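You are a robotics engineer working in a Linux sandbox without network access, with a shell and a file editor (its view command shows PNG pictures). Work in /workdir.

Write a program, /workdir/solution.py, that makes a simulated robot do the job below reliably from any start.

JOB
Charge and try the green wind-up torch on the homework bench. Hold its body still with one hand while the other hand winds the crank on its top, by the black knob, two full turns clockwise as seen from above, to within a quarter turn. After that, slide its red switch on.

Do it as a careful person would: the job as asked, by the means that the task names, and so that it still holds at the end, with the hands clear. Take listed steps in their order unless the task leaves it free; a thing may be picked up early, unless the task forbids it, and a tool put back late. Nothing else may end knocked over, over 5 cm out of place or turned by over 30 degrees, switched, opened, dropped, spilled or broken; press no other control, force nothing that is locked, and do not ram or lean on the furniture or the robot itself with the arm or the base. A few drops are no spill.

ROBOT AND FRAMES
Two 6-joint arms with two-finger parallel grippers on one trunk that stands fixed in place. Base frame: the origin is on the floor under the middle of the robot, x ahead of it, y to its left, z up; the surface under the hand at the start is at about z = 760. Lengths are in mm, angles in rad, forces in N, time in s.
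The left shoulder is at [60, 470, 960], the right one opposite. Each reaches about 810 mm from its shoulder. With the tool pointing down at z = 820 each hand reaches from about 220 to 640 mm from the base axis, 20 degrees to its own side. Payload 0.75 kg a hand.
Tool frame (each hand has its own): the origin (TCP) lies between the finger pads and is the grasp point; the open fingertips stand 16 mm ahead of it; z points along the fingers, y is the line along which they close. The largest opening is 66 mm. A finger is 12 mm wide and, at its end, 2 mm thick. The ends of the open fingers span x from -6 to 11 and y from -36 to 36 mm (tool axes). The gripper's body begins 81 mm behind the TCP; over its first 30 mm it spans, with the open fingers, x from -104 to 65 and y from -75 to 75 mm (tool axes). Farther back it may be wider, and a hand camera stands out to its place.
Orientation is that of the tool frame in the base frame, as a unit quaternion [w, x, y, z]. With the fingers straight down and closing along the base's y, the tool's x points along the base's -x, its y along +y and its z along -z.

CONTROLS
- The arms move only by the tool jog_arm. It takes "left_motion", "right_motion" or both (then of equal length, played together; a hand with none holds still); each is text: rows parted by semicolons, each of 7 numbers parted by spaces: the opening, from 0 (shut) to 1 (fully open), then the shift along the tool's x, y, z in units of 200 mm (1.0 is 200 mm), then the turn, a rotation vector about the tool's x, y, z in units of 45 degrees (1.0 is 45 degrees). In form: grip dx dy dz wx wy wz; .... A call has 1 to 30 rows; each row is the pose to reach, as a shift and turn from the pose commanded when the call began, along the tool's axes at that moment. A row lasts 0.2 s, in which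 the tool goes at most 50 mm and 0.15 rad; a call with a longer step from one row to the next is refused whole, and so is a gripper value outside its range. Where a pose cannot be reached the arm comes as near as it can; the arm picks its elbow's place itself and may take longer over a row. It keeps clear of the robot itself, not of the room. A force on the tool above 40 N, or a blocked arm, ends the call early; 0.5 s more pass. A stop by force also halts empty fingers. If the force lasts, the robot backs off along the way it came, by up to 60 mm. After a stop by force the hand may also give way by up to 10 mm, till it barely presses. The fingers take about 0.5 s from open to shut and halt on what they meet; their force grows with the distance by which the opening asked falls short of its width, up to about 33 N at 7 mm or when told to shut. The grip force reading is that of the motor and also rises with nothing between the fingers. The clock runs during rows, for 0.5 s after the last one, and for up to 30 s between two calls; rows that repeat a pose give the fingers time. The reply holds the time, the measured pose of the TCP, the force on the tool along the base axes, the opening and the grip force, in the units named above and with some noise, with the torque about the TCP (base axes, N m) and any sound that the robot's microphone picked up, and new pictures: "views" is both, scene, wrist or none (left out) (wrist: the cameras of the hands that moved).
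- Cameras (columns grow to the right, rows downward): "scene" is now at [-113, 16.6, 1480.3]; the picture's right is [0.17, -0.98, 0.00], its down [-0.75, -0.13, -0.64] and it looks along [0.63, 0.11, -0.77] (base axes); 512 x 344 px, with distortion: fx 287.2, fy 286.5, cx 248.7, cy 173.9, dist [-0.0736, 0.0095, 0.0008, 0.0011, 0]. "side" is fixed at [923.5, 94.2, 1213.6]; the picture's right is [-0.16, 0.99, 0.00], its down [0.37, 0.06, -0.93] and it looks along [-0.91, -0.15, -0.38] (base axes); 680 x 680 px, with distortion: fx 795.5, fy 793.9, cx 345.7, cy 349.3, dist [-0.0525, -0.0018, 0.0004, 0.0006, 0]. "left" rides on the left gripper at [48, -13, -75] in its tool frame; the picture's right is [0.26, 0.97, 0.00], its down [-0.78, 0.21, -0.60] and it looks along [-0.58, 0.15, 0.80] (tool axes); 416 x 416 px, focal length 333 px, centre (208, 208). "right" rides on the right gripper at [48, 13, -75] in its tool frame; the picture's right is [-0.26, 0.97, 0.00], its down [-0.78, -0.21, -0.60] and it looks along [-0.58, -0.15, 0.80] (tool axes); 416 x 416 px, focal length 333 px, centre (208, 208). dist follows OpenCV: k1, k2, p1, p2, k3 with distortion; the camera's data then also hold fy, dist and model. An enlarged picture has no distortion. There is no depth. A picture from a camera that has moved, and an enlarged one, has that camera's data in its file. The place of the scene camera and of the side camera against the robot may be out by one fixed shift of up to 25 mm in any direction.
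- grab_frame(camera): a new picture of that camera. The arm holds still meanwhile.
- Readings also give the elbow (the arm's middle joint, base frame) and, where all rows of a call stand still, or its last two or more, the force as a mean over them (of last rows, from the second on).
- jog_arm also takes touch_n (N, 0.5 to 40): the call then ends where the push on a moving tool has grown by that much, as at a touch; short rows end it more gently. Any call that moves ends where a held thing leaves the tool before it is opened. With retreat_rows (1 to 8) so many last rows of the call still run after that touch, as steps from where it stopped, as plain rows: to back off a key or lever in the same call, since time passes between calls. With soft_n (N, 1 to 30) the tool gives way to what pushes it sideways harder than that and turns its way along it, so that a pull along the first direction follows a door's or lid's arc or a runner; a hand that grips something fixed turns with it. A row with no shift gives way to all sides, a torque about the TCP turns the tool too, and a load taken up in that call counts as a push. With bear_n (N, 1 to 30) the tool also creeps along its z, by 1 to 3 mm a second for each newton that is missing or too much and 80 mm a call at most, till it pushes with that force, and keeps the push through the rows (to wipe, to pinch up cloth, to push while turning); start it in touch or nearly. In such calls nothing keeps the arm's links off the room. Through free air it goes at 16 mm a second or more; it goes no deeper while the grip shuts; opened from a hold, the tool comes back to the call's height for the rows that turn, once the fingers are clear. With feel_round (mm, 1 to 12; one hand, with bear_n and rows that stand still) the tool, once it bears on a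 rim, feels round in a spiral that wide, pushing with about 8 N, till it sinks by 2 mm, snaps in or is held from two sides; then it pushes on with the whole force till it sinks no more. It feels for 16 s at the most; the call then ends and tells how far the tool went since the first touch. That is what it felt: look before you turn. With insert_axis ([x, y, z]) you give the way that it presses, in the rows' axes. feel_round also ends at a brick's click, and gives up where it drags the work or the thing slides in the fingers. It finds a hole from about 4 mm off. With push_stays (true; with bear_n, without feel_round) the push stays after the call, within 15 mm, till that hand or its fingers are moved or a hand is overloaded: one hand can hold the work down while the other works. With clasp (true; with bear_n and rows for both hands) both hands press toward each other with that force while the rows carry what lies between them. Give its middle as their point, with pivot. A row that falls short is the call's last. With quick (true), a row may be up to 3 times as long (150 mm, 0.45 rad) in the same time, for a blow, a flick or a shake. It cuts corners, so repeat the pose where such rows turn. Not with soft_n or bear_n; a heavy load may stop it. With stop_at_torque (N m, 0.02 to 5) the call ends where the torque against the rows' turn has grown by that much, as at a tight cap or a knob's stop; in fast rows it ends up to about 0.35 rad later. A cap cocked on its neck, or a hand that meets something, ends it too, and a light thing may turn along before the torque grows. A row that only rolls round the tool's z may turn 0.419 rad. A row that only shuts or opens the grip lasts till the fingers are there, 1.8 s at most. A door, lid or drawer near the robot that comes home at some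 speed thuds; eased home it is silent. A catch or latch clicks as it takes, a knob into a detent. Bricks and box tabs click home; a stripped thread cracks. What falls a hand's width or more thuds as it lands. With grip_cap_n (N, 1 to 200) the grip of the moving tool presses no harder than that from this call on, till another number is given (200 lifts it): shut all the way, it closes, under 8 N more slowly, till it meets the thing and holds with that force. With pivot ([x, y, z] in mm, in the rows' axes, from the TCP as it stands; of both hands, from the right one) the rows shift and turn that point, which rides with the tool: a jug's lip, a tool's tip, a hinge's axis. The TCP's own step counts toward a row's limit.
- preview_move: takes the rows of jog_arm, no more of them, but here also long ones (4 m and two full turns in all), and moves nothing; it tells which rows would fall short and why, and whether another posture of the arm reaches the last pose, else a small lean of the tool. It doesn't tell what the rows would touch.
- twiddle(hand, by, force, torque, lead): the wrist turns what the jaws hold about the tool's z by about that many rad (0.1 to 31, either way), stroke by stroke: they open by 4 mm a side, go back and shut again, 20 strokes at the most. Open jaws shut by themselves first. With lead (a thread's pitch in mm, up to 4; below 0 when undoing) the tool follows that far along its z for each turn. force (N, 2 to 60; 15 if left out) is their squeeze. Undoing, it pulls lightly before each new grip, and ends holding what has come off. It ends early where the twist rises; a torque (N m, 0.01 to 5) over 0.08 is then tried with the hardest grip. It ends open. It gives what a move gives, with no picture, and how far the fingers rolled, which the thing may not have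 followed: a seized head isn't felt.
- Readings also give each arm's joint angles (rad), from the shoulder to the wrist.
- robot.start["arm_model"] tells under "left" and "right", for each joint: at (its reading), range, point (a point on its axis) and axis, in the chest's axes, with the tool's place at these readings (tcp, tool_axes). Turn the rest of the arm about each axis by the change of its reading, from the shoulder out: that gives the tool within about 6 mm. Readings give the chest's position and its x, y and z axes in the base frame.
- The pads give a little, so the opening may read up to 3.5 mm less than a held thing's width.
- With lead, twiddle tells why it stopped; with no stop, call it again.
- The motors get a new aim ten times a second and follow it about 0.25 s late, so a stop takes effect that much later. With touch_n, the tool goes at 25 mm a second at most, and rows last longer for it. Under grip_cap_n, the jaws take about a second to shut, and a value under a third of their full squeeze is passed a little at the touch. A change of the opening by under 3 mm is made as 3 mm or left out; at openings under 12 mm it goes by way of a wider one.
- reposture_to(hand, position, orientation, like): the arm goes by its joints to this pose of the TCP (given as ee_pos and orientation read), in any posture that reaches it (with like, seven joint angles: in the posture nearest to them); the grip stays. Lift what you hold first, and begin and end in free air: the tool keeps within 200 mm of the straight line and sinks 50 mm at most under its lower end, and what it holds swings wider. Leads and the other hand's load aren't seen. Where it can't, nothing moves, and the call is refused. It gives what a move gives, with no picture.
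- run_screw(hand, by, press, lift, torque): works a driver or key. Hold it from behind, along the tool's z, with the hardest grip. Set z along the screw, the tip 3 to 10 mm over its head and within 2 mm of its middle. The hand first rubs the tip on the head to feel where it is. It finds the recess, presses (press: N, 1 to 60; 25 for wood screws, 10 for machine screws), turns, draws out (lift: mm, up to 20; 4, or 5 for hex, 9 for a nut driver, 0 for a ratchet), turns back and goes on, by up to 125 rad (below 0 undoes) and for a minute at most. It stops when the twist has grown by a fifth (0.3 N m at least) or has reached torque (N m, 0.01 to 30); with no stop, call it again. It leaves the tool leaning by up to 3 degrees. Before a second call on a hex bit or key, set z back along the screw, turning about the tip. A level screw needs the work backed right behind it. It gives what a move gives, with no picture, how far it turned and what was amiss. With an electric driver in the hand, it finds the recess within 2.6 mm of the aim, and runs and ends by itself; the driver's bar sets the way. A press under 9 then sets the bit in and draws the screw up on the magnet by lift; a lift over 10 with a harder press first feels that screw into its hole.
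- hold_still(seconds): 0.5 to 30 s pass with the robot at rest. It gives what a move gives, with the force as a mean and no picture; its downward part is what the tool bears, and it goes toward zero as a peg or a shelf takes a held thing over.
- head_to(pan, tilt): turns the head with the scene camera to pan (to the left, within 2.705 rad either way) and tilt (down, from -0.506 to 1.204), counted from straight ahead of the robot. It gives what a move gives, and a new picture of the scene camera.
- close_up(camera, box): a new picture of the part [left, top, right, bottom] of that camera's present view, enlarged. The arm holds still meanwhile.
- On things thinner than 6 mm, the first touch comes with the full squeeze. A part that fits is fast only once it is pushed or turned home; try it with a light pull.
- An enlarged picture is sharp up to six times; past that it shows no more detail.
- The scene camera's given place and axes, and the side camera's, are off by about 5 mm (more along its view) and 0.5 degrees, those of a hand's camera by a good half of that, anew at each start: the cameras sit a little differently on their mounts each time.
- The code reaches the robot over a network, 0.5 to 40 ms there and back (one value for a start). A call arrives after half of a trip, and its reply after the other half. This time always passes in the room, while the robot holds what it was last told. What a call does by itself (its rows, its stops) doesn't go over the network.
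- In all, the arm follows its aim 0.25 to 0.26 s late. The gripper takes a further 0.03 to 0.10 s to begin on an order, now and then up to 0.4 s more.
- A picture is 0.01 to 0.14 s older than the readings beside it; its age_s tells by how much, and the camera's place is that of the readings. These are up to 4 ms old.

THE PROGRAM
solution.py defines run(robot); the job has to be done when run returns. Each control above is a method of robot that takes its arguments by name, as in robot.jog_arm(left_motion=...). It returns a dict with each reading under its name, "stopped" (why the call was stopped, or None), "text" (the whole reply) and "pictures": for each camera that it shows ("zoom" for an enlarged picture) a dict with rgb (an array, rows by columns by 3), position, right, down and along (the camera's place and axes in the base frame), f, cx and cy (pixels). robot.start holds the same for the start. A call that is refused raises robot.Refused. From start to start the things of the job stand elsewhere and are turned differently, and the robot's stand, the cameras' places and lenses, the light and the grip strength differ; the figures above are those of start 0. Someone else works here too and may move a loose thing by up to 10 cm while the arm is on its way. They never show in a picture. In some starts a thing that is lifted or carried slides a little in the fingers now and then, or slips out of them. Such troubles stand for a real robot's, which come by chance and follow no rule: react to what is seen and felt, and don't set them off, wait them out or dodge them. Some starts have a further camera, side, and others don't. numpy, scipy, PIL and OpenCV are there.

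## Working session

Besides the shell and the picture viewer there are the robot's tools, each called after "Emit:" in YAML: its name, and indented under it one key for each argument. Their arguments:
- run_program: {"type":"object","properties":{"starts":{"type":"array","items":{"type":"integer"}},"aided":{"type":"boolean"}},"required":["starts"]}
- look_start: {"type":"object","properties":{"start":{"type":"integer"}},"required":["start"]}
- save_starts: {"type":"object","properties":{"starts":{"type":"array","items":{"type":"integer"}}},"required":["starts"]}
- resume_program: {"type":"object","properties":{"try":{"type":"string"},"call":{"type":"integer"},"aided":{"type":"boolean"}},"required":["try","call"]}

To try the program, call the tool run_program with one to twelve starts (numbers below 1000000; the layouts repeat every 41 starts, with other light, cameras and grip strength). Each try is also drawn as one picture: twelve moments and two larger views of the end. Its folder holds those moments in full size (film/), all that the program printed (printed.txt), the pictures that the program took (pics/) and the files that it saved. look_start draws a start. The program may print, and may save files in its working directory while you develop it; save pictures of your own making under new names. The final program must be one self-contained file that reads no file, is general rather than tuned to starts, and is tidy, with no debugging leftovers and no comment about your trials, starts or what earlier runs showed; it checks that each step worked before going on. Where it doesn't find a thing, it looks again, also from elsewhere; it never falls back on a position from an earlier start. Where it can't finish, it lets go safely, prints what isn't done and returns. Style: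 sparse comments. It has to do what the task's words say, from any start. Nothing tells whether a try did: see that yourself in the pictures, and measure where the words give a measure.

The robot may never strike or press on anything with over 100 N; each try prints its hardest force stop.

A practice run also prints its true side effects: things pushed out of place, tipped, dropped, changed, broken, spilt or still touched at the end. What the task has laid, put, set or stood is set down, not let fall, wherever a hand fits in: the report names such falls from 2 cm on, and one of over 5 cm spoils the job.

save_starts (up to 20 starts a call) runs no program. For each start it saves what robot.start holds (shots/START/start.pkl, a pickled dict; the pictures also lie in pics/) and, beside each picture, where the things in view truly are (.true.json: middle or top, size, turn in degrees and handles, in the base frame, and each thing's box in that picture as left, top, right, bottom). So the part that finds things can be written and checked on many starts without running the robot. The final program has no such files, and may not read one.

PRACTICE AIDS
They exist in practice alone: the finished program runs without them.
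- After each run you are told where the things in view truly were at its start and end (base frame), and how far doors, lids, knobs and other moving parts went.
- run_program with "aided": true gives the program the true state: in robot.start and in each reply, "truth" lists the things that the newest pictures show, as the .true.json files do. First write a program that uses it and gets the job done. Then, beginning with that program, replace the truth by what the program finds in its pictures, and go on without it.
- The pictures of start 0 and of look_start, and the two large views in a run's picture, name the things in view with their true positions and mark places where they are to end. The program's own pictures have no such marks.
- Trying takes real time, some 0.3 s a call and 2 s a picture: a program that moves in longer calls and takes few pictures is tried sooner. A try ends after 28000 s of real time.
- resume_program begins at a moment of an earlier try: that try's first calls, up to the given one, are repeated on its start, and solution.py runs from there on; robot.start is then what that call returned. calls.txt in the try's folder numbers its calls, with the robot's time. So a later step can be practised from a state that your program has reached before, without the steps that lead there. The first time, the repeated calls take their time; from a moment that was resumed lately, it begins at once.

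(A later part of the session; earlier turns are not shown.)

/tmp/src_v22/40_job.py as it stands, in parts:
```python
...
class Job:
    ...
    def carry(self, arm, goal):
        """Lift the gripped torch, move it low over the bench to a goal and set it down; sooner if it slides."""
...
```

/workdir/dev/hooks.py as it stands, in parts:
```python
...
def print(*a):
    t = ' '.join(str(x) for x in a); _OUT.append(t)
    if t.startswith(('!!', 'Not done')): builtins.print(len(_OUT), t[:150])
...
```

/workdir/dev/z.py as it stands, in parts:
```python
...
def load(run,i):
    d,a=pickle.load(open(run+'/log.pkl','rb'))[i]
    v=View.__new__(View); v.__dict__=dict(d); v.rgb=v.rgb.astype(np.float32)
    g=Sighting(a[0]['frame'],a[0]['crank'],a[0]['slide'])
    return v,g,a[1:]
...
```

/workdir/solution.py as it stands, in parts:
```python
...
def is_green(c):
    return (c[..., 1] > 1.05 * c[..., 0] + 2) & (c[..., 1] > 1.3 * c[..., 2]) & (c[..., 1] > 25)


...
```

Emit:
run_program:
  starts: [362,363,365,366,368,374,376,380,383,398,405,408]
  aided: false

```text
start 362: the program ran to its end; ended at 350 s after 290 calls; force stops 0; side effects: none; picture: runs/050_start362/film.png
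truly, at the start (base frame, mm): wind-up torch middle [387.0, 89.0, 782.0], turned -28.0 degrees; torch crank middle [409.0, 50.0, 823.0], turned to 0.0 degrees (shut 0.0, open 360.0); wind-up torch switch middle [346.0, 106.0, 811.0], slid to 0.0 (shut 0.0, open 14.0); reading award middle [380.0, -300.0, 760.0], its own corners [[310.0, -408.0, 760.0], [458.0, -402.0, 760.0], [450.0, -193.0, 760.0], [302.0, -198.0, 760.0]], 100% lying open; battery tester key middle [555.0, 373.0, 779.0], slid to -0.0 (shut 0.0, open 2.0); rubber stamp middle [565.0, -140.0, 794.0], turned -85.0 degrees; sums worksheet middle [630.0, 200.0, 760.0], its own corners [[525.0, 274.0, 760.0], [525.0, 126.0, 760.0], [735.0, 126.0, 760.0], [735.0, 274.0, 760.0]], 100% lying open; battery tester middle [575.0, 405.0, 775.0], turned -90.0 degrees
truly, at the end (base frame, mm): wind-up torch middle [368.0, 54.0, 782.0], turned -88.0 degrees; torch crank middle [346.0, 19.0, 823.0], turned to 730.0 degrees (shut 0.0, open 360.0); wind-up torch switch middle [363.0, 84.0, 811.0], slid to 14.0 (shut 0.0, open 14.0); reading award middle [380.0, -300.0, 760.0], its own corners [[310.0, -408.0, 760.0], [458.0, -402.0, 760.0], [450.0, -193.0, 760.0], [302.0, -198.0, 760.0]], 100% lying open; battery tester key middle [555.0, 373.0, 779.0], slid to -0.0 (shut 0.0, open 2.0); big pink eraser middle [565.0, -435.0, 769.0], turned -82.0 degrees; hundreds rod bottom bead middle [545.0, -555.0, 781.0], slid to -0.0 (shut 0.0, open 23.0); battery tester middle [575.0, 405.0, 775.0], turned -90.0 degrees; calculator plus key middle [558.0, 528.0, 776.0], slid to -0.0 (shut 0.0, open 2.0); hundreds rod third bead middle [570.0, -555.0, 781.0], slid to -0.0 (shut 0.0, open 23.0); tens rod bottom bead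 middle [545.0, -605.0, 781.0], slid to -0.0 (shut 0.0, open 23.0)
truly, parts that move: torch crank turns from 0 (shut) to 360 (open) degrees: 0 at the start, -2.4 to 730 on the way, 730 at the end; wind-up torch switch slides from 0 (shut) to 14 (open) mm: 0 at the start, 0 to 14 on the way, 14 at the end; battery tester key slides from 0 (shut) to 2 (open) mm: -0 at the start, -0 to -0 on the way, -0 at the end; calculator plus key slides from 0 (shut) to 2 (open) mm: -0 at the start, -0 to -0 on the way, -0 at the end; hundreds rod bottom bead slides from 0 (shut) to 23 (open) mm: -0 at the start, -0 to -0 on the way, -0 at the end; hundreds rod third bead slides from 0 (shut) to 23 (open) mm: -0 at the start, -0 to -0 on the way, -0 at the end; tens rod bottom bead slides from 0 (shut) to 23 (open) mm: -0 at the start, -0 to -0 on the way, -0 at the end; calculator equals key slides from 0 (shut) to 2 (open) mm: -0 at the start, -0 to -0 on the way, -0 at the end

start 363: the program ran to its end; ended at 344 s after 283 calls; force stops 0; side effects: none; picture: runs/050_start363/film.png
truly, at the start (base frame, mm): wind-up torch middle [429.0, -107.0, 782.0], turned 176.0 degrees; torch crank middle [393.0, -81.0, 823.0], turned to 0.0 degrees (shut 0.0, open 360.0); wind-up torch switch middle [473.0, -106.0, 811.0], slid to 0.0 (shut 0.0, open 14.0); reading award middle [430.0, -350.0, 760.0], its own corners [[360.0, -458.0, 760.0], [508.0, -452.0, 760.0], [500.0, -242.0, 760.0], [352.0, -248.0, 760.0]], 100% lying open; rubber stamp middle [615.0, -190.0, 794.0], turned -85.0 degrees; battery tester key middle [605.0, 323.0, 779.0], slid to -0.0 (shut 0.0, open 2.0); sums worksheet middle [680.0, 150.0, 760.0], its own corners [[575.0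, 224.0, 760.0], [575.0, 76.0, 760.0], [785.0, 76.0, 760.0], [785.0, 224.0, 760.0]], 100% lying open
truly, at the end (base frame, mm): wind-up torch middle [430.0, -21.0, 782.0], turned 78.0 degrees; torch crank middle [459.0, 8.0, 823.0], turned to 730.1 degrees (shut 0.0, open 360.0); wind-up torch switch middle [427.0, -51.0, 811.0], slid to 14.0 (shut 0.0, open 14.0); reading award middle [430.0, -350.0, 760.0], its own corners [[360.0, -458.0, 760.0], [508.0, -452.0, 760.0], [500.0, -242.0, 760.0], [352.0, -248.0, 760.0]], 100% lying open; big pink eraser middle [615.0, -485.0, 769.0], turned -82.0 degrees
truly, parts that move: torch crank turns from 0 (shut) to 360 (open) degrees: 0 at the start, 0 to 730.5 on the way, 730.1 at the end; wind-up torch switch slides from 0 (shut) to 14 (open) mm: 0 at the start, 0 to 14 on the way, 14 at the end; battery tester key slides from 0 (shut) to 2 (open) mm: -0 at the start, -0 to -0 on the way, -0 at the end; bench right drawer slides from 0 (shut) to 328 (open) mm: 0 at the start, 0 to 0 on the way, 0 at the end; label maker power key slides from 0 (shut) to 2 (open) mm: -0 at the start, -0 to -0 on the way, -0 at the end; bench left drawer slides from 0 (shut) to 328 (open) mm: 0 at the start, 0 to 0 on the way, 0 at the end

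start 365: the program ran to its end; ended at 329 s after 266 calls; force stops 0; side effects: none; picture: runs/050_start365/film.png
truly, at the start (base frame, mm): wind-up torch middle [392.0, 22.0, 782.0], turned 60.0 degrees; torch crank middle [431.0, 43.0, 823.0], turned to 0.0 degrees (shut 0.0, open 360.0); wind-up torch switch middle [373.0, -18.0, 811.0], slid to 0.0 (shut 0.0, open 14.0); reading award middle [380.0, -200.0, 760.0], its own corners [[310.0, -308.0, 760.0], [458.0, -302.0, 760.0], [450.0, -93.0, 760.0], [302.0, -98.0, 760.0]], 100% lying open; rubber stamp middle [565.0, -40.0, 794.0], turned -85.0 degrees; big pink eraser middle [565.0, -335.0, 769.0], turned -82.0 degrees; sums worksheet middle [630.0, 300.0, 760.0], its own corners [[525.0, 374.0, 760.0], [525.0, 226.0, 760.0], [735.0, 226.0, 760.0], [735.0, 374.0, 760.0]], 100% lying open
truly, at the end (base frame, mm): wind-up torch middle [387.0, 15.0, 782.0], turned 89.0 degrees; torch crank middle [410.0, 49.0, 823.0], turned to 731.3 degrees (shut 0.0, open 360.0); wind-up torch switch middle [391.0, -14.0, 811.0], slid to 14.0 (shut 0.0, open 14.0); reading award middle [380.0, -200.0, 760.0], its own corners [[310.0, -308.0, 760.0], [458.0, -302.0, 760.0], [450.0, -93.0, 760.0], [302.0, -98.0, 760.0]], 100% lying open; hundreds rod bottom bead middle [545.0, -455.0, 781.0], slid to -0.0 (shut 0.0, open 23.0); tens rod bottom bead middle [545.0, -505.0, 781.0], slid to -0.0 (shut 0.0, open 23.0); hundreds rod third bead middle [570.0, -455.0, 781.0], slid to -0.0 (shut 0.0, open 23.0); big pink eraser middle [565.0, -335.0, 769.0], turned -82.0 degrees; tens rod third bead middle [570.0, -505.0, 781.0], slid to -0.0 (shut 0.0, open 23.0); ones rod bottom bead middle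 [545.0, -555.0, 781.0], slid to -0.0 (shut 0.0, open 23.0); hundreds rod second bead middle [594.0, -455.0, 781.0], slid to -0.0 (shut 0.0, open 23.0); battery tester middle [575.0, 505.0, 775.0], turned -90.0 degrees; tens rod second bead middle [594.0, -505.0, 781.0], slid to -0.0 (shut 0.0, open 23.0); ones rod third bead middle [570.0, -555.0, 781.0], slid to -0.0 (shut 0.0, open 23.0); hundreds rod top bead middle [619.0, -455.0, 781.0], slid to -0.0 (shut 0.0, open 23.0); ones rod second bead middle [594.0, -555.0, 781.0], slid to -0.0 (shut 0.0, open 23.0)
truly, parts that move: torch crank turns from 0 (shut) to 360 (open) degrees: 0 at the start, 0 to 731.3 on the way, 731.3 at the end; wind-up torch switch slides from 0 (shut) to 14 (open) mm: 0 at the start, 0 to 14 on the way, 14 at the end; battery tester key slides from 0 (shut) to 2 (open) mm: -0 at the start, -0 to -0 on the way, -0 at the end; hundreds rod bottom bead slides from 0 (shut) to 23 (open) mm: -0 at the start, -0 to -0 on the way, -0 at the end; tens rod bottom bead slides from 0 (shut) to 23 (open) mm: -0 at the start, -0 to -0 on the way, -0 at the end; hundreds rod third bead slides from 0 (shut) to 23 (open) mm: -0 at the start, -0 to -0 on the way, -0 at the end; tens rod third bead slides from 0 (shut) to 23 (open) mm: -0 at the start, -0 to -0 on the way, -0 at the end; ones rod bottom bead slides from 0 (shut) to 23 (open) mm: -0 at the start, -0 to -0 on the way, -0 at the end

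start 366: the program ran to its end; ended at 327 s after 270 calls; force stops 0; side effects: none; picture: runs/050_start366/film.png
truly, at the start (base frame, mm): wind-up torch middle [406.0, -10.0, 782.0], turned -87.0 degrees; torch crank middle [384.0, -49.0, 823.0], turned to 0.0 degrees (shut 0.0, open 360.0); wind-up torch switch middle [399.0, 34.0, 811.0], slid to 0.0 (shut 0.0, open 14.0); reading award middle [480.0, -300.0, 760.0], its own corners [[410.0, -408.0, 760.0], [558.0, -402.0, 760.0], [550.0, -192.0, 760.0], [402.0, -198.0, 760.0]], 100% lying open; rubber stamp middle [665.0, -140.0, 794.0], turned -85.0 degrees
truly, at the end (base frame, mm): wind-up torch middle [470.0, 8.0, 782.0], turned -92.0 degrees; torch crank middle [446.0, -26.0, 823.0], turned to 729.5 degrees (shut 0.0, open 360.0); wind-up torch switch middle [466.0, 38.0, 811.0], slid to 14.0 (shut 0.0, open 14.0); reading award middle [480.0, -300.0, 760.0], its own corners [[410.0, -408.0, 760.0], [558.0, -402.0, 760.0], [550.0, -192.0, 760.0], [402.0, -198.0, 760.0]], 100% lying open
truly, parts that move: torch crank turns from 0 (shut) to 360 (open) degrees: 0 at the start, -0.4 to 729.5 on the way, 729.5 at the end; wind-up torch switch slides from 0 (shut) to 14 (open) mm: 0 at the start, 0 to 14 on the way, 14 at the end; bench right drawer slides from 0 (shut) to 328 (open) mm: 0 at the start, 0 to 0 on the way, 0 at the end; battery tester key slides from 0 (shut) to 2 (open) mm: -0 at the start, -0 to -0 on the way, -0 at the end; bench left drawer slides from 0 (shut) to 328 (open) mm: 0 at the start, 0 to 0 on the way, 0 at the end

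start 368: the program ran to its end; ended at 343 s after 289 calls; force stops 0; side effects: none; picture: runs/050_start368/film.png
truly, at the start (base frame, mm): wind-up torch middle [416.0, -43.0, 782.0], turned 94.0 degrees; torch crank middle [436.0, -3.0, 823.0], turned to 0.0 degrees (shut 0.0, open 360.0); wind-up torch switch middle [423.0, -87.0, 811.0], slid to 0.0 (shut 0.0, open 14.0); battery tester key middle [505.0, 223.0, 779.0], slid to -0.0 (shut 0.0, open 2.0); battery tester middle [525.0, 255.0, 775.0], turned -90.0 degrees; sums worksheet middle [580.0, 50.0, 760.0], its own corners [[475.0, 124.0, 760.0], [475.0, -24.0, 760.0], [685.0, -24.0, 760.0], [685.0, 124.0, 760.0]], 100% lying open; rubber stamp middle [515.0, -290.0, 794.0], turned -85.0 degrees; rechargeable battery middle [628.0, 224.0, 771.0], turned -90.0 degrees; reading award middle [330.0, -450.0, 760.0], its own corners [[260.0, -558.0, 760.0], [408.0, -552.0, 760.0], [400.0, -342.0, 760.0], [252.0, -348.0, 760.0]], 100% lying open; bench left drawer middle [423.0, 214.0, 647.0], slid to 0.0 (shut 0.0, open 328.0); calculator plus key middle [508.0, 378.0, 776.0], slid to -0.0 (shut 0.0, open 2.0); calculator minus key middle [534.0, 379.0, 776.0], slid to -0.0 (shut 0.0, open 2.0); rechargeable battery middle [628.0, 286.0, 771.0], turned -90.0 degrees; calculator equals key middle [507.0, 404.0, 776.0], slid to -0.0 (shut 0.0, open 2.0); battery tray middle [650.0, 255.0, 767.0], turned -90.0 degrees; alkaline battery middle [672.0, 224.0, 771.0], turned -90.0 degrees
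truly, at the end (base frame, mm): wind-up torch middle [386.0, 19.0, 782.0], turned 91.0 degrees; torch crank middle [408.0, 53.0, 823.0], turned to 731.9 degrees (shut 0.0, open 360.0); wind-up torch switch middle [391.0, -10.0, 811.0], slid to 14.0 (shut 0.0, open 14.0); reading award middle [330.0, -450.0, 760.0], its own corners [[260.0, -558.0, 760.0], [408.0, -552.0, 760.0], [400.0, -342.0, 760.0], [252.0, -348.0, 760.0]], 100% lying open; calculator equals key middle [507.0, 404.0, 776.0], slid to -0.0 (shut 0.0, open 2.0); calculator plus key middle [508.0, 378.0, 776.0], slid to -0.0 (shut 0.0, open 2.0); calculator zero key middle [505.0, 430.0, 776.0], slid to -0.0 (shut 0.0, open 2.0); calculator clear key middle [504.0, 456.0, 776.0], slid to -0.0 (shut 0.0, open 2.0); calculator three key middle [533.0, 405.0, 776.0], slid to -0.0 (shut 0.0, open 2.0); rubber stamp middle [515.0, -290.0, 794.0], turned -85.0 degrees; calculator minus key middle [534.0, 379.0, 776.0], slid to -0.0 (shut 0.0, open 2.0); calculator two key middle [531.0, 431.0, 776.0], slid to -0.0 (shut 0.0, open 2.0); calculator one key middle [530.0, 457.0, 776.0], slid to -0.0 (shut 0.0, open 2.0); calculator six key middle [559.0, 407.0, 776.0], slid to -0.0 (shut 0.0, open 2.0); battery tester key middle [505.0, 223.0, 779.0], slid to -0.0 (shut 0.0, open 2.0); calculator times key middle [560.0, 381.0, 776.0], slid to -0.0 (shut 0.0, open 2.0)
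truly, parts that move: torch crank turns from 0 (shut) to 360 (open) degrees: 0 at the start, -0.1 to 732 on the way, 731.9 at the end; wind-up torch switch slides from 0 (shut) to 14 (open) mm: 0 at the start, 0 to 14 on the way, 14 at the end; battery tester key slides from 0 (shut) to 2 (open) mm: -0 at the start, -0 to -0 on the way, -0 at the end; bench left drawer slides from 0 (shut) to 328 (open) mm: 0 at the start, 0 to 0 on the way, 0 at the end; calculator plus key slides from 0 (shut) to 2 (open) mm: -0 at the start, -0 to -0 on the way, -0 at the end; calculator minus key slides from 0 (shut) to 2 (open) mm: -0 at the start, -0 to -0 on the way, -0 at the end; calculator equals key slides from 0 (shut) to 2 (open) mm: -0 at the start, -0 to -0 on the way, -0 at the end; calculator zero key slides from 0 (shut) to 2 (open) mm: -0 at the start, -0 to -0 on the way, -0 at the end

start 374: the program ran to its end; ended at 483 s after 382 calls; force stops 0; side effects: none; picture: runs/050_start374/film.png
truly, at the start (base frame, mm): wind-up torch middle [379.0, -461.0, 782.0], turned -39.0 degrees; torch crank middle [394.0, -503.0, 823.0], turned to 0.0 degrees (shut 0.0, open 360.0); wind-up torch switch middle [342.0, -437.0, 811.0], slid to 0.0 (shut 0.0, open 14.0); rubber stamp middle [371.0, -569.0, 794.0], turned -130.0 degrees
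truly, at the end (base frame, mm): wind-up torch middle [416.0, -356.0, 782.0], turned -39.0 degrees; torch crank middle [427.0, -394.0, 823.0], turned to 733.8 degrees (shut 0.0, open 360.0); wind-up torch switch middle [390.0, -340.0, 811.0], slid to 14.0 (shut 0.0, open 14.0); rubber stamp middle [371.0, -569.0, 794.0], turned -130.0 degrees; reading award middle [127.0, -552.0, 760.0], its own corners [[2.0, -578.0, 760.0], [110.0, -679.0, 760.0], [253.0, -525.0, 760.0], [145.0, -424.0, 760.0]], 100% lying open; red ink pad middle [421.0, -640.0, 766.0], turned -135.0 degrees
truly, parts that move: torch crank turns from 0 (shut) to 360 (open) degrees: 0 at the start, -2.1 to 733.8 on the way, 733.8 at the end; wind-up torch switch slides from 0 (shut) to 14 (open) mm: 0 at the start, 0 to 14 on the way, 14 at the end; bench right drawer slides from 0 (shut) to 328 (open) mm: 0 at the start, 0 to 0 on the way, 0 at the end; label maker power key slides from 0 (shut) to 2 (open) mm: -0 at the start, -0 to -0 on the way, -0 at the end; label maker s key slides from 0 (shut) to 2 (open) mm: -0 at the start, -0 to -0 on the way, -0 at the end; label maker delete key slides from 0 (shut) to 2 (open) mm: -0 at the start, -0 to -0 on the way, -0 at the end; label maker t key slides from 0 (shut) to 2 (open) mm: -0 at the start, -0 to -0 on the way, -0 at the end; label maker j key slides from 0 (shut) to 2 (open) mm: -0 at the start, -0 to -0 on the way, -0 at the end

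start 376: the program ran to its end; ended at 322 s after 242 calls; force stops 0; side effects: none; picture: runs/050_start376/film.png
truly, at the start (base frame, mm): wind-up torch middle [405.0, 78.0, 782.0], turned 147.0 degrees; torch crank middle [385.0, 119.0, 823.0], turned to 0.0 degrees (shut 0.0, open 360.0); wind-up torch switch middle [444.0, 58.0, 811.0], slid to 0.0 (shut 0.0, open 14.0)
truly, at the end (base frame, mm): wind-up torch middle [418.0, 81.0, 782.0], turned 81.0 degrees; torch crank middle [445.0, 111.0, 823.0], turned to 731.9 degrees (shut 0.0, open 360.0); wind-up torch switch middle [417.0, 52.0, 811.0], slid to 14.0 (shut 0.0, open 14.0); reading award middle [430.0, -350.0, 760.0], its own corners [[360.0, -458.0, 760.0], [508.0, -452.0, 760.0], [500.0, -242.0, 760.0], [352.0, -248.0, 760.0]], 100% lying open; battery tester key middle [605.0, 323.0, 779.0], slid to -0.0 (shut 0.0, open 2.0); calculator plus key middle [608.0, 478.0, 776.0], slid to -0.0 (shut 0.0, open 2.0); calculator equals key middle [607.0, 504.0, 776.0], slid to -0.0 (shut 0.0, open 2.0); battery tester middle [625.0, 355.0, 775.0], turned -90.0 degrees
truly, parts that move: torch crank turns from 0 (shut) to 360 (open) degrees: 0 at the start, -0.1 to 731.9 on the way, 731.9 at the end; wind-up torch switch slides from 0 (shut) to 14 (open) mm: 0 at the start, 0 to 14 on the way, 14 at the end; battery tester key slides from 0 (shut) to 2 (open) mm: -0 at the start, -0 to -0 on the way, -0 at the end; calculator plus key slides from 0 (shut) to 2 (open) mm: -0 at the start, -0 to -0 on the way, -0 at the end; bench left drawer slides from 0 (shut) to 328 (open) mm: 0 at the start, 0 to 0 on the way, 0 at the end; bench right drawer slides from 0 (shut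) to 328 (open) mm: 0 at the start, 0 to 0 on the way, 0 at the end; calculator minus key slides from 0 (shut) to 2 (open) mm: -0 at the start, -0 to -0 on the way, -0 at the end; calculator equals key slides from 0 (shut) to 2 (open) mm: -0 at the start, -0 to -0 on the way, -0 at the end

start 380: the program ran to its end; ended at 345 s after 283 calls; force stops 0; side effects: none; picture: runs/050_start380/film.png
truly, at the start (base frame, mm): wind-up torch middle [428.0, -112.0, 782.0], turned 0.0 degrees; torch crank middle [466.0, -135.0, 823.0], turned to 0.0 degrees (shut 0.0, open 360.0); wind-up torch switch middle [384.0, -116.0, 811.0], slid to 0.0 (shut 0.0, open 14.0); reading award middle [430.0, -400.0, 760.0], its own corners [[360.0, -508.0, 760.0], [508.0, -502.0, 760.0], [500.0, -292.0, 760.0], [352.0, -298.0, 760.0]], 100% lying open
truly, at the end (base frame, mm): wind-up torch middle [436.0, -51.0, 782.0], turned 85.0 degrees; torch crank middle [462.0, -19.0, 823.0], turned to 731.4 degrees (shut 0.0, open 360.0); wind-up torch switch middle [438.0, -81.0, 811.0], slid to 14.0 (shut 0.0, open 14.0); reading award middle [430.0, -400.0, 760.0], its own corners [[360.0, -508.0, 760.0], [508.0, -502.0, 760.0], [500.0, -292.0, 760.0], [352.0, -298.0, 760.0]], 100% lying open; battery tester key middle [605.0, 273.0, 779.0], slid to -0.0 (shut 0.0, open 2.0)
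truly, parts that move: torch crank turns from 0 (shut) to 360 (open) degrees: 0 at the start, -0.5 to 731.4 on the way, 731.4 at the end; wind-up torch switch slides from 0 (shut) to 14 (open) mm: 0 at the start, 0 to 14 on the way, 14 at the end; battery tester key slides from 0 (shut) to 2 (open) mm: -0 at the start, -0 to -0 on the way, -0 at the end; bench right drawer slides from 0 (shut) to 328 (open) mm: 0 at the start, 0 to 0 on the way, 0 at the end; bench left drawer slides from 0 (shut) to 328 (open) mm: 0 at the start, 0 to 0 on the way, 0 at the end; calculator plus key slides from 0 (shut) to 2 (open) mm: -0 at the start, -0 to -0 on the way, -0 at the end; calculator equals key slides from 0 (shut) to 2 (open) mm: -0 at the start, -0 to -0 on the way, -0 at the end; calculator zero key slides from 0 (shut) to 2 (open) mm: -0 at the start, -0 to -0 on the way, -0 at the end

start 383: the program ran to its end; ended at 357 s after 297 calls; force stops 0; side effects: none; picture: runs/050_start383/film.png
truly, at the start (base frame, mm): wind-up torch middle [383.0, -64.0, 782.0], turned 146.0 degrees; torch crank middle [364.0, -23.0, 823.0], turned to 0.0 degrees (shut 0.0, open 360.0); wind-up torch switch middle [421.0, -85.0, 811.0], slid to 0.0 (shut 0.0, open 14.0); rubber stamp middle [515.0, -190.0, 794.0], turned -85.0 degrees; reading award middle [330.0, -350.0, 760.0], its own corners [[260.0, -458.0, 760.0], [408.0, -452.0, 760.0], [400.0, -242.0, 760.0], [252.0, -248.0, 760.0]], 100% lying open; battery tester key middle [505.0, 323.0, 779.0], slid to -0.0 (shut 0.0, open 2.0); red ink pad middle [600.0, -205.0, 766.0], turned -90.0 degrees; sums worksheet middle [580.0, 150.0, 760.0], its own corners [[475.0, 224.0, 760.0], [475.0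, 76.0, 760.0], [685.0, 76.0, 760.0], [685.0, 224.0, 760.0]], 100% lying open; battery tester middle [525.0, 355.0, 775.0], turned -90.0 degrees; reading log pad middle [570.0, -345.0, 764.0], turned -92.0 degrees
truly, at the end (base frame, mm): wind-up torch middle [365.0, -38.0, 782.0], turned 89.0 degrees; torch crank middle [389.0, -5.0, 823.0], turned to 733.3 degrees (shut 0.0, open 360.0); wind-up torch switch middle [369.0, -67.0, 811.0], slid to 14.0 (shut 0.0, open 14.0); reading award middle [330.0, -350.0, 760.0], its own corners [[260.0, -458.0, 760.0], [408.0, -452.0, 760.0], [400.0, -242.0, 760.0], [252.0, -248.0, 760.0]], 100% lying open; battery tester key middle [505.0, 323.0, 779.0], slid to -0.0 (shut 0.0, open 2.0); calculator plus key middle [508.0, 478.0, 776.0], slid to -0.0 (shut 0.0, open 2.0); battery tester middle [525.0, 355.0, 775.0], turned -90.0 degrees; calculator equals key middle [507.0, 504.0, 776.0], slid to -0.0 (shut 0.0, open 2.0); big pink eraser middle [515.0, -485.0, 769.0], turned -82.0 degrees; calculator minus key middle [534.0, 479.0, 776.0], slid to -0.0 (shut 0.0, open 2.0); calculator zero key middle [505.0, 530.0, 776.0], slid to -0.0 (shut 0.0, open 2.0); calculator three key middle [533.0, 505.0, 776.0], slid to -0.0 (shut 0.0, open 2.0); calculator clear key middle [504.0, 556.0, 776.0], slid to -0.0 (shut 0.0, open 2.0); calculator two key middle [531.0, 531.0, 776.0], slid to -0.0 (shut 0.0, open 2.0); calculator times key middle [560.0, 481.0, 776.0], slid to -0.0 (shut 0.0, open 2.0); rubber stamp middle [515.0, -190.0, 794.0], turned -85.0 degrees
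truly, parts that move: torch crank turns from 0 (shut) to 360 (open) degrees: 0 at the start, 0 to 733.3 on the way, 733.3 at the end; wind-up torch switch slides from 0 (shut) to 14 (open) mm: 0 at the start, 0 to 14 on the way, 14 at the end; battery tester key slides from 0 (shut) to 2 (open) mm: -0 at the start, -0 to -0 on the way, -0 at the end; calculator plus key slides from 0 (shut) to 2 (open) mm: -0 at the start, -0 to -0 on the way, -0 at the end; calculator equals key slides from 0 (shut) to 2 (open) mm: -0 at the start, -0 to -0 on the way, -0 at the end; calculator zero key slides from 0 (shut) to 2 (open) mm: -0 at the start, -0 to -0 on the way, -0 at the end; calculator minus key slides from 0 (shut) to 2 (open) mm: -0 at the start, -0 to -0 on the way, -0 at the end; calculator three key slides from 0 (shut) to 2 (open) mm: -0 at the start, -0 to -0 on the way, -0 at the end

start 398: the program ran to its end; ended at 402 s after 349 calls; force stops 0; side effects: none; picture: runs/050_start398/film.png
truly, at the start (base frame, mm): wind-up torch middle [488.0, 255.0, 782.0], turned -32.0 degrees; torch crank middle [508.0, 214.0, 823.0], turned to 0.0 degrees (shut 0.0, open 360.0); wind-up torch switch middle [449.0, 274.0, 811.0], slid to 0.0 (shut 0.0, open 14.0); battery tester key middle [605.0, 373.0, 779.0], slid to -0.0 (shut 0.0, open 2.0); rubber stamp middle [615.0, -140.0, 794.0], turned -85.0 degrees; reading award middle [430.0, -300.0, 760.0], its own corners [[360.0, -408.0, 760.0], [508.0, -402.0, 760.0], [500.0, -192.0, 760.0], [352.0, -198.0, 760.0]], 100% lying open
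truly, at the end (base frame, mm): wind-up torch middle [401.0, 103.0, 782.0], turned -91.0 degrees; torch crank middle [377.0, 67.0, 823.0], turned to 725.0 degrees (shut 0.0, open 360.0); wind-up torch switch middle [397.0, 133.0, 811.0], slid to 14.0 (shut 0.0, open 14.0); reading award middle [430.0, -300.0, 760.0], its own corners [[360.0, -408.0, 760.0], [508.0, -402.0, 760.0], [500.0, -192.0, 760.0], [352.0, -198.0, 760.0]], 100% lying open; battery tester key middle [605.0, 373.0, 779.0], slid to -0.0 (shut 0.0, open 2.0); big pink eraser middle [615.0, -435.0, 769.0], turned -82.0 degrees; hundreds rod bottom bead middle [595.0, -555.0, 781.0], slid to -0.0 (shut 0.0, open 23.0)
truly, parts that move: torch crank turns from 0 (shut) to 360 (open) degrees: 0 at the start, -2.2 to 725.7 on the way, 725 at the end; wind-up torch switch slides from 0 (shut) to 14 (open) mm: 0 at the start, 0 to 14 on the way, 14 at the end; battery tester key slides from 0 (shut) to 2 (open) mm: -0 at the start, -0 to -0 on the way, -0 at the end; bench left drawer slides from 0 (shut) to 328 (open) mm: 0 at the start, 0 to 0 on the way, 0 at the end; calculator plus key slides from 0 (shut) to 2 (open) mm: -0 at the start, -0 to -0 on the way, -0 at the end; calculator minus key slides from 0 (shut) to 2 (open) mm: -0 at the start, -0 to -0 on the way, -0 at the end; calculator equals key slides from 0 (shut) to 2 (open) mm: -0 at the start, -0 to -0 on the way, -0 at the end; calculator three key slides from 0 (shut) to 2 (open) mm: -0 at the start, -0 to -0 on the way, -0 at the end

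start 405: the program ran to its end; ended at 355 s after 291 calls; force stops 0; side effects: none; picture: runs/050_start405/film.png
truly, at the start (base frame, mm): wind-up torch middle [437.0, 112.0, 782.0], turned -9.0 degrees; torch crank middle [471.0, 83.0, 823.0], turned to 0.0 degrees (shut 0.0, open 360.0); wind-up torch switch middle [393.0, 115.0, 811.0], slid to 0.0 (shut 0.0, open 14.0); reading award middle [430.0, -350.0, 760.0], its own corners [[360.0, -458.0, 760.0], [508.0, -452.0, 760.0], [500.0, -243.0, 760.0], [352.0, -248.0, 760.0]], 100% lying open; rubber stamp middle [615.0, -190.0, 794.0], turned -85.0 degrees; battery tester key middle [605.0, 323.0, 779.0], slid to -0.0 (shut 0.0, open 2.0)
truly, at the end (base frame, mm): wind-up torch middle [404.0, 73.0, 782.0], turned -95.0 degrees; torch crank middle [378.0, 41.0, 823.0], turned to 730.3 degrees (shut 0.0, open 360.0); wind-up torch switch middle [403.0, 103.0, 811.0], slid to 14.0 (shut 0.0, open 14.0); reading award middle [430.0, -350.0, 760.0], its own corners [[360.0, -458.0, 760.0], [508.0, -452.0, 760.0], [500.0, -243.0, 760.0], [352.0, -248.0, 760.0]], 100% lying open; battery tester key middle [605.0, 323.0, 779.0], slid to -0.0 (shut 0.0, open 2.0); calculator plus key middle [608.0, 478.0, 776.0], slid to -0.0 (shut 0.0, open 2.0); calculator equals key middle [607.0, 504.0, 776.0], slid to -0.0 (shut 0.0, open 2.0); battery tester middle [625.0, 355.0, 775.0], turned -90.0 degrees
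truly, parts that move: torch crank turns from 0 (shut) to 360 (open) degrees: 0 at the start, 0 to 730.3 on the way, 730.3 at the end; wind-up torch switch slides from 0 (shut) to 14 (open) mm: 0 at the start, 0 to 14 on the way, 14 at the end; battery tester key slides from 0 (shut) to 2 (open) mm: -0 at the start, -0 to -0 on the way, -0 at the end; calculator plus key slides from 0 (shut) to 2 (open) mm: -0 at the start, -0 to -0 on the way, -0 at the end; bench left drawer slides from 0 (shut) to 328 (open) mm: 0 at the start, 0 to 0 on the way, 0 at the end; calculator minus key slides from 0 (shut) to 2 (open) mm: -0 at the start, -0 to -0 on the way, -0 at the end; calculator equals key slides from 0 (shut) to 2 (open) mm: -0 at the start, -0 to -0 on the way, -0 at the end; bench right drawer slides from 0 (shut) to 328 (open) mm: 0 at the start, 0 to 0 on the way, 0 at the end

start 408: the program ran to its end; ended at 439 s after 366 calls; force stops 0; side effects: none; picture: runs/050_start408/film.png
truly, at the start (base frame, mm): wind-up torch middle [523.0, -65.0, 782.0], turned -176.0 degrees; torch crank middle [484.0, -45.0, 823.0], turned to 0.0 degrees (shut 0.0, open 360.0); wind-up torch switch middle [567.0, -59.0, 811.0], slid to 0.0 (shut 0.0, open 14.0); reading award middle [430.0, -350.0, 760.0], its own corners [[360.0, -458.0, 760.0], [508.0, -452.0, 760.0], [500.0, -242.0, 760.0], [352.0, -248.0, 760.0]], 100% lying open; rubber stamp middle [615.0, -190.0, 794.0], turned -85.0 degrees
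truly, at the end (base frame, mm): wind-up torch middle [435.0, 33.0, 782.0], turned 90.0 degrees; torch crank middle [458.0, 68.0, 823.0], turned to 728.7 degrees (shut 0.0, open 360.0); wind-up torch switch middle [439.0, 3.0, 811.0], slid to 14.0 (shut 0.0, open 14.0); reading award middle [430.0, -350.0, 760.0], its own corners [[360.0, -458.0, 760.0], [508.0, -452.0, 760.0], [500.0, -242.0, 760.0], [352.0, -248.0, 760.0]], 100% lying open; battery tester key middle [605.0, 323.0, 779.0], slid to -0.0 (shut 0.0, open 2.0); calculator plus key middle [608.0, 478.0, 776.0], slid to -0.0 (shut 0.0, open 2.0)
truly, parts that move: torch crank turns from 0 (shut) to 360 (open) degrees: 0 at the start, -0.5 to 728.7 on the way, 728.7 at the end; wind-up torch switch slides from 0 (shut) to 14 (open) mm: 0 at the start, 0 to 14 on the way, 14 at the end; battery tester key slides from 0 (shut) to 2 (open) mm: -0 at the start, -0 to -0 on the way, -0 at the end; calculator plus key slides from 0 (shut) to 2 (open) mm: -0 at the start, -0 to -0 on the way, -0 at the end; calculator equals key slides from 0 (shut) to 2 (open) mm: -0 at the start, -0 to -0 on the way, -0 at the end; bench right drawer slides from 0 (shut) to 328 (open) mm: 0 at the start, 0 to 0 on the way, 0 at the end; bench left drawer slides from 0 (shut) to 328 (open) mm: 0 at the start, 0 to 0 on the way, 0 at the end; label maker power key slides from 0 (shut) to 2 (open) mm: -0 at the start, -0 to -0 on the way, -0 at the end
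```

```bash
cd /workdir && cat > dev/carry_check.py <<'E'
import sys,glob,json,os; sys.path.insert(0,'/workdir')
import numpy as np, cv2
# per try: wrist pictures up to the start of winding, to see the carries
rows=[]
for d in sys.argv[1:]:
    fs=[f for f in sorted(glob.glob(d+'/pics/*.png')) if not os.path.basename(f).startswith('000') and 'scene' not in f]
    ims=[]
    for f in fs[:26]:
        im=cv2.resize(cv2.imread(f),(120,120),interpolation=cv2.INTER_AREA)
        cv2.putText(im,os.path.basename(f)[:5],(2,11),0,0.4,(0,255,255),1); ims.append(im)
    cv2.putText(ims[0],d[-3:],(2,112),0,0.7,(255,255,255),2)
    rows+= [np.hstack(ims[:13]),np.hstack(ims[13:26])]
cv2.imwrite('/tmp/carry.png',np.vstack(rows))
E
python dev/carry_check.py runs/050_start408 runs/050_start398 runs/049_start310 runs/049_start318 runs/050_start374
```

```text
(no output)
```

View /tmp/carry.png

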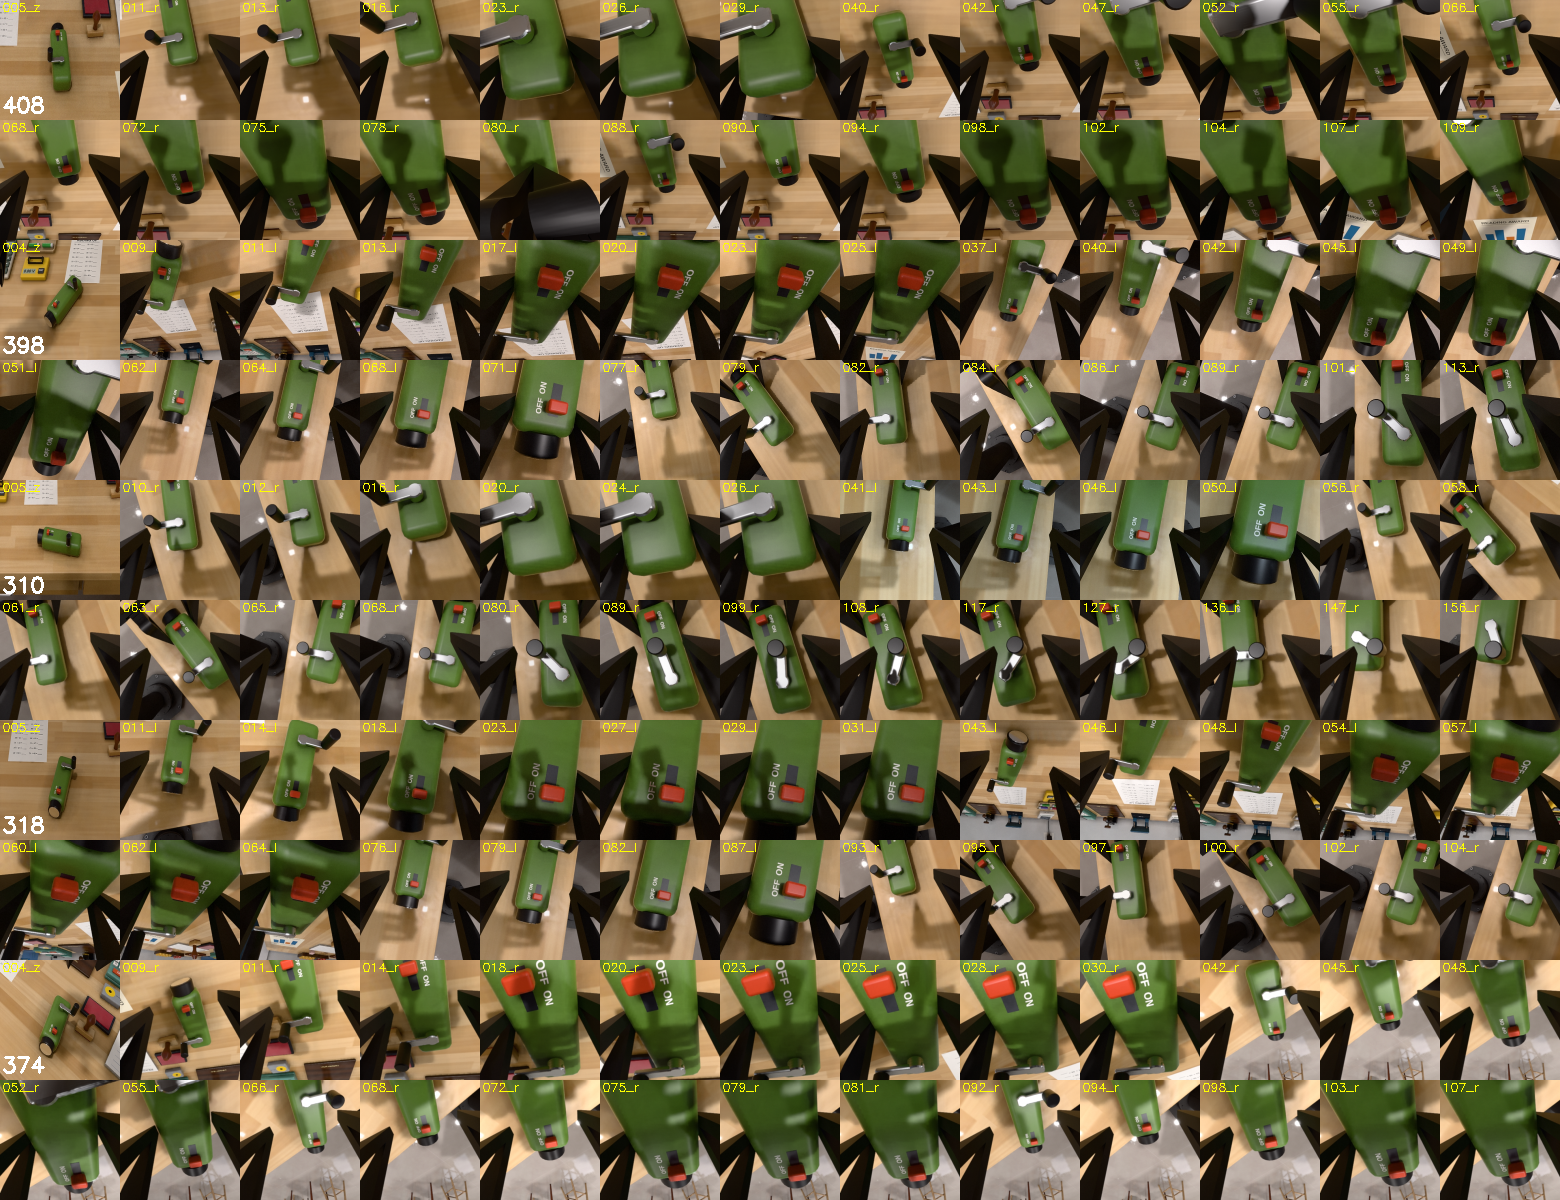

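View /workdir/runs/050_start408/film.png

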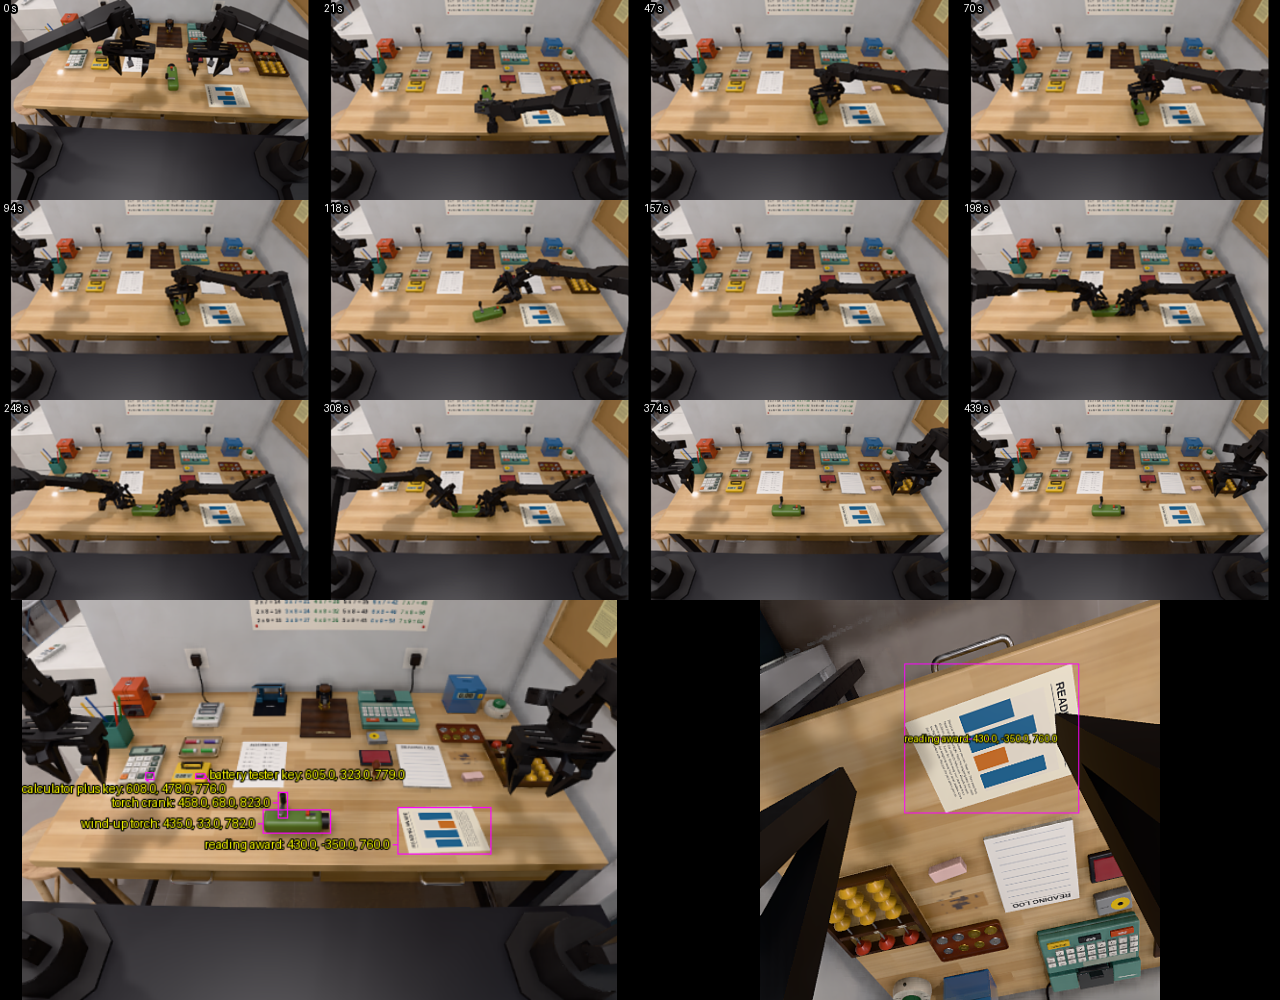

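```bash
cd /workdir && cat > dev/slips.py <<'E'
import sys,glob,json,os; sys.path.insert(0,'/workdir')
import numpy as np, cv2
from solution import is_green
out=[]
for d in sorted(glob.glob('runs/04[89]_*')+glob.glob('runs/050_*')):
    P=[]
    for f in sorted(glob.glob(d+'/pics/*.png')):
        n,c=os.path.basename(f)[:-4].split('_')[:2]
        if int(n) and c in('left','right'): P.append((int(n),c,json.load(open(f[:-4]+'.json'))['position'][2],f))
    i=2
    while i<len(P)-1:
        n,c,z,f=P[i]
        # a gripped picture: the end of a descent, followed soon by a raised picture of the same camera
        if P[i-1][1]==P[i-2][1]==P[i+1][1]==c and P[i-1][2]-z>22 and P[i-2][2]-P[i-1][2]>22 and 12<P[i+1][2]-z<55 and P[i+1][0]-n<=7:
            j=i+1
            while j+1<len(P) and P[j+1][1]==c and P[j+1][0]-P[j][0]<=3 and P[j+1][2]-z<60: j+=1
            M=[is_green(cv2.imread(p[3])[...,::-1].astype(float)) for p in P[i:j+1]]
            ch=[(m^M[0]).sum()/M[0].sum() for m in M]; k=int(np.argmax(ch))
            out.append((max(ch),d[-3:],f,P[i+k][3],P[i+k][2]-z)); i=j
        i+=1
out.sort(key=lambda r:-r[0]); print(len(out),'carries in',len({o[1] for o in out}),'tries')
ims=[]
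for ch,s,a,b,h in out[:24]:
    print(s,os.path.basename(a),os.path.basename(b),'%.2f'%ch,'lift %.0f'%h)
    im=np.hstack([cv2.resize(cv2.imread(x),(170,170),interpolation=cv2.INTER_AREA) for x in (a,b)])
    cv2.putText(im,'%s %.2f'%(s,ch),(2,16),0,0.6,(0,255,255),2); ims.append(np.pad(im,((0,4),(0,8),(0,0))))
cv2.imwrite('/tmp/slips.png',np.vstack([np.hstack(ims[k:k+4]) for k in range(0,24,4)]))
E
python dev/slips.py
```

```text
52 carries in 34 tries
408 052_right.png 055_right.png 0.78 lift 30
308 018_left.png 022_left.png 0.73 lift 44
374 052_right.png 055_right.png 0.63 lift 34
408 075_right.png 080_right.png 0.57 lift 34
313 020_left.png 026_left.png 0.52 lift 21
362 018_left.png 024_left.png 0.51 lift 24
259 028_left.png 031_left.png 0.50 lift 31
247 035_left.png 041_left.png 0.42 lift 26
317 021_left.png 030_left.png 0.39 lift 20
408 098_right.png 109_right.png 0.35 lift 22
408 130_right.png 138_right.png 0.33 lift 15
306 034_right.png 040_right.png 0.29 lift 21
380 019_right.png 030_right.png 0.27 lift 27
256 019_left.png 035_left.png 0.25 lift 17
250 021_left.png 030_left.png 0.25 lift 18
408 023_right.png 029_right.png 0.22 lift 22
254 023_right.png 029_right.png 0.20 lift 23
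248 019_right.png 025_right.png 0.20 lift 23
314 016_left.png 023_left.png 0.20 lift 13
320 048_right.png 059_right.png 0.15 lift 27
363 038_right.png 047_right.png 0.15 lift 22
362 042_left.png 051_left.png 0.15 lift 23
374 401_right.png 413_right.png 0.14 lift 25
249 018_right.png 026_right.png 0.13 lift 13
```

View /tmp/slips.png

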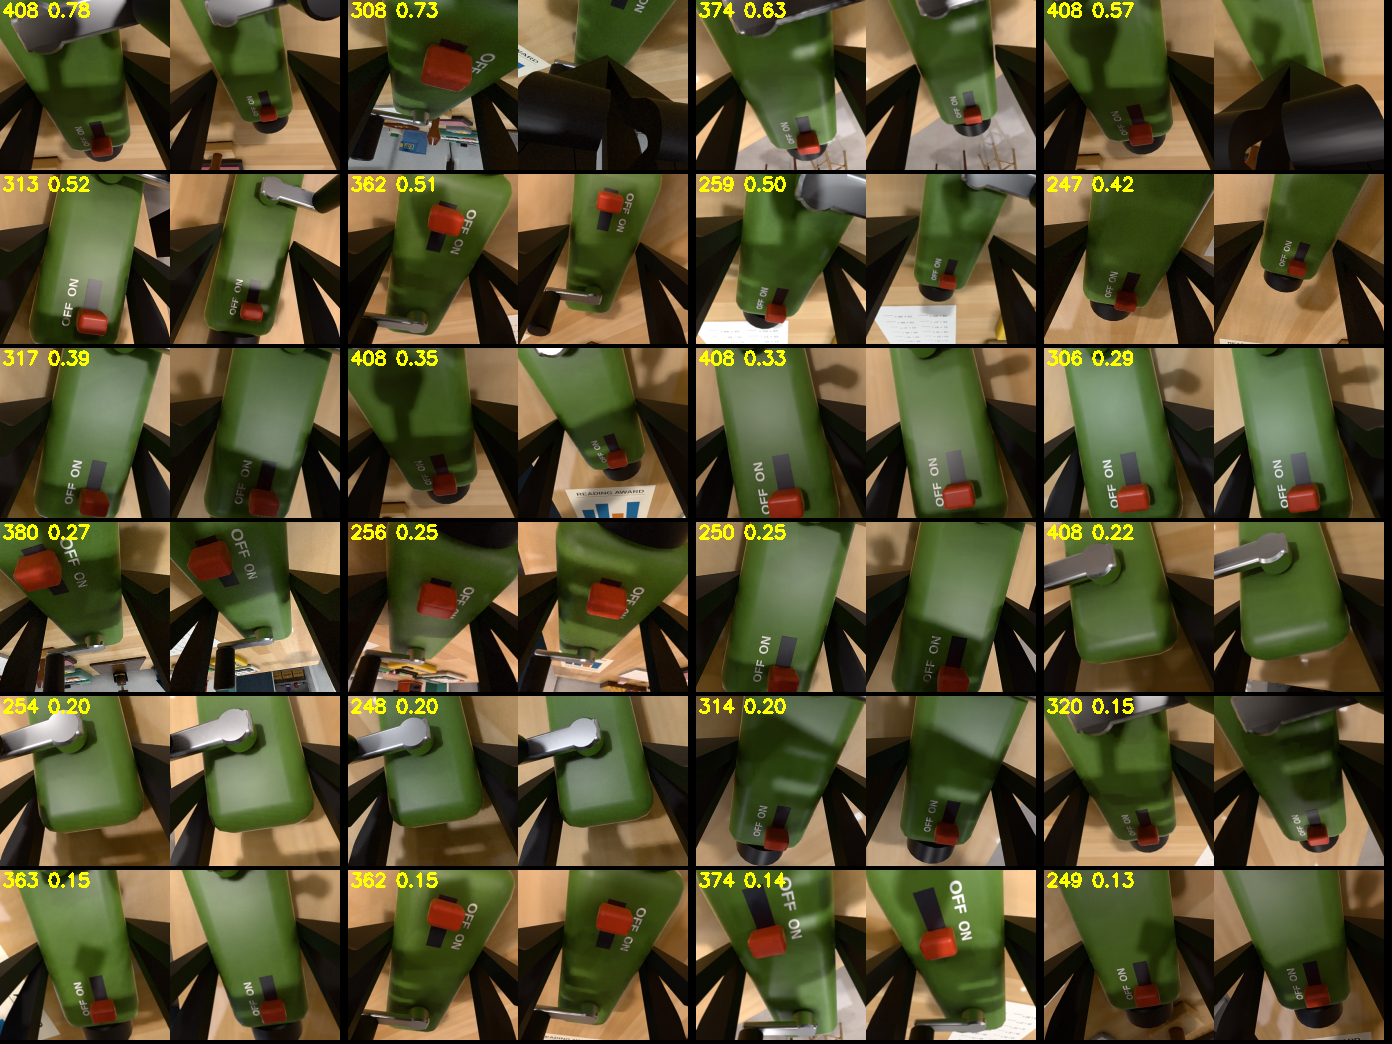

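```bash
cd /workdir && md5sum solution.py runs/048_start247/solution.py runs/050_start408/solution.py && grep -n -E "^import|^from|print\(|open\(|truth" solution.py; cat runs/050_*/printed.txt | wc -c
```

```text
decf13ad4c416dfae4091e1ece1f714e  solution.py
decf13ad4c416dfae4091e1ece1f714e  runs/048_start247/solution.py
decf13ad4c416dfae4091e1ece1f714e  runs/050_start408/solution.py
6:import itertools
8:import cv2
9:import numpy as np
10:from scipy.spatial import ConvexHull
11:from scipy.spatial.transform import Rotation
1321:        print(f"Not done: {job.left_to_do()} ({reason}).")
1325:        print(f"Not done: taking the hands clear ({reason}).")
0
```

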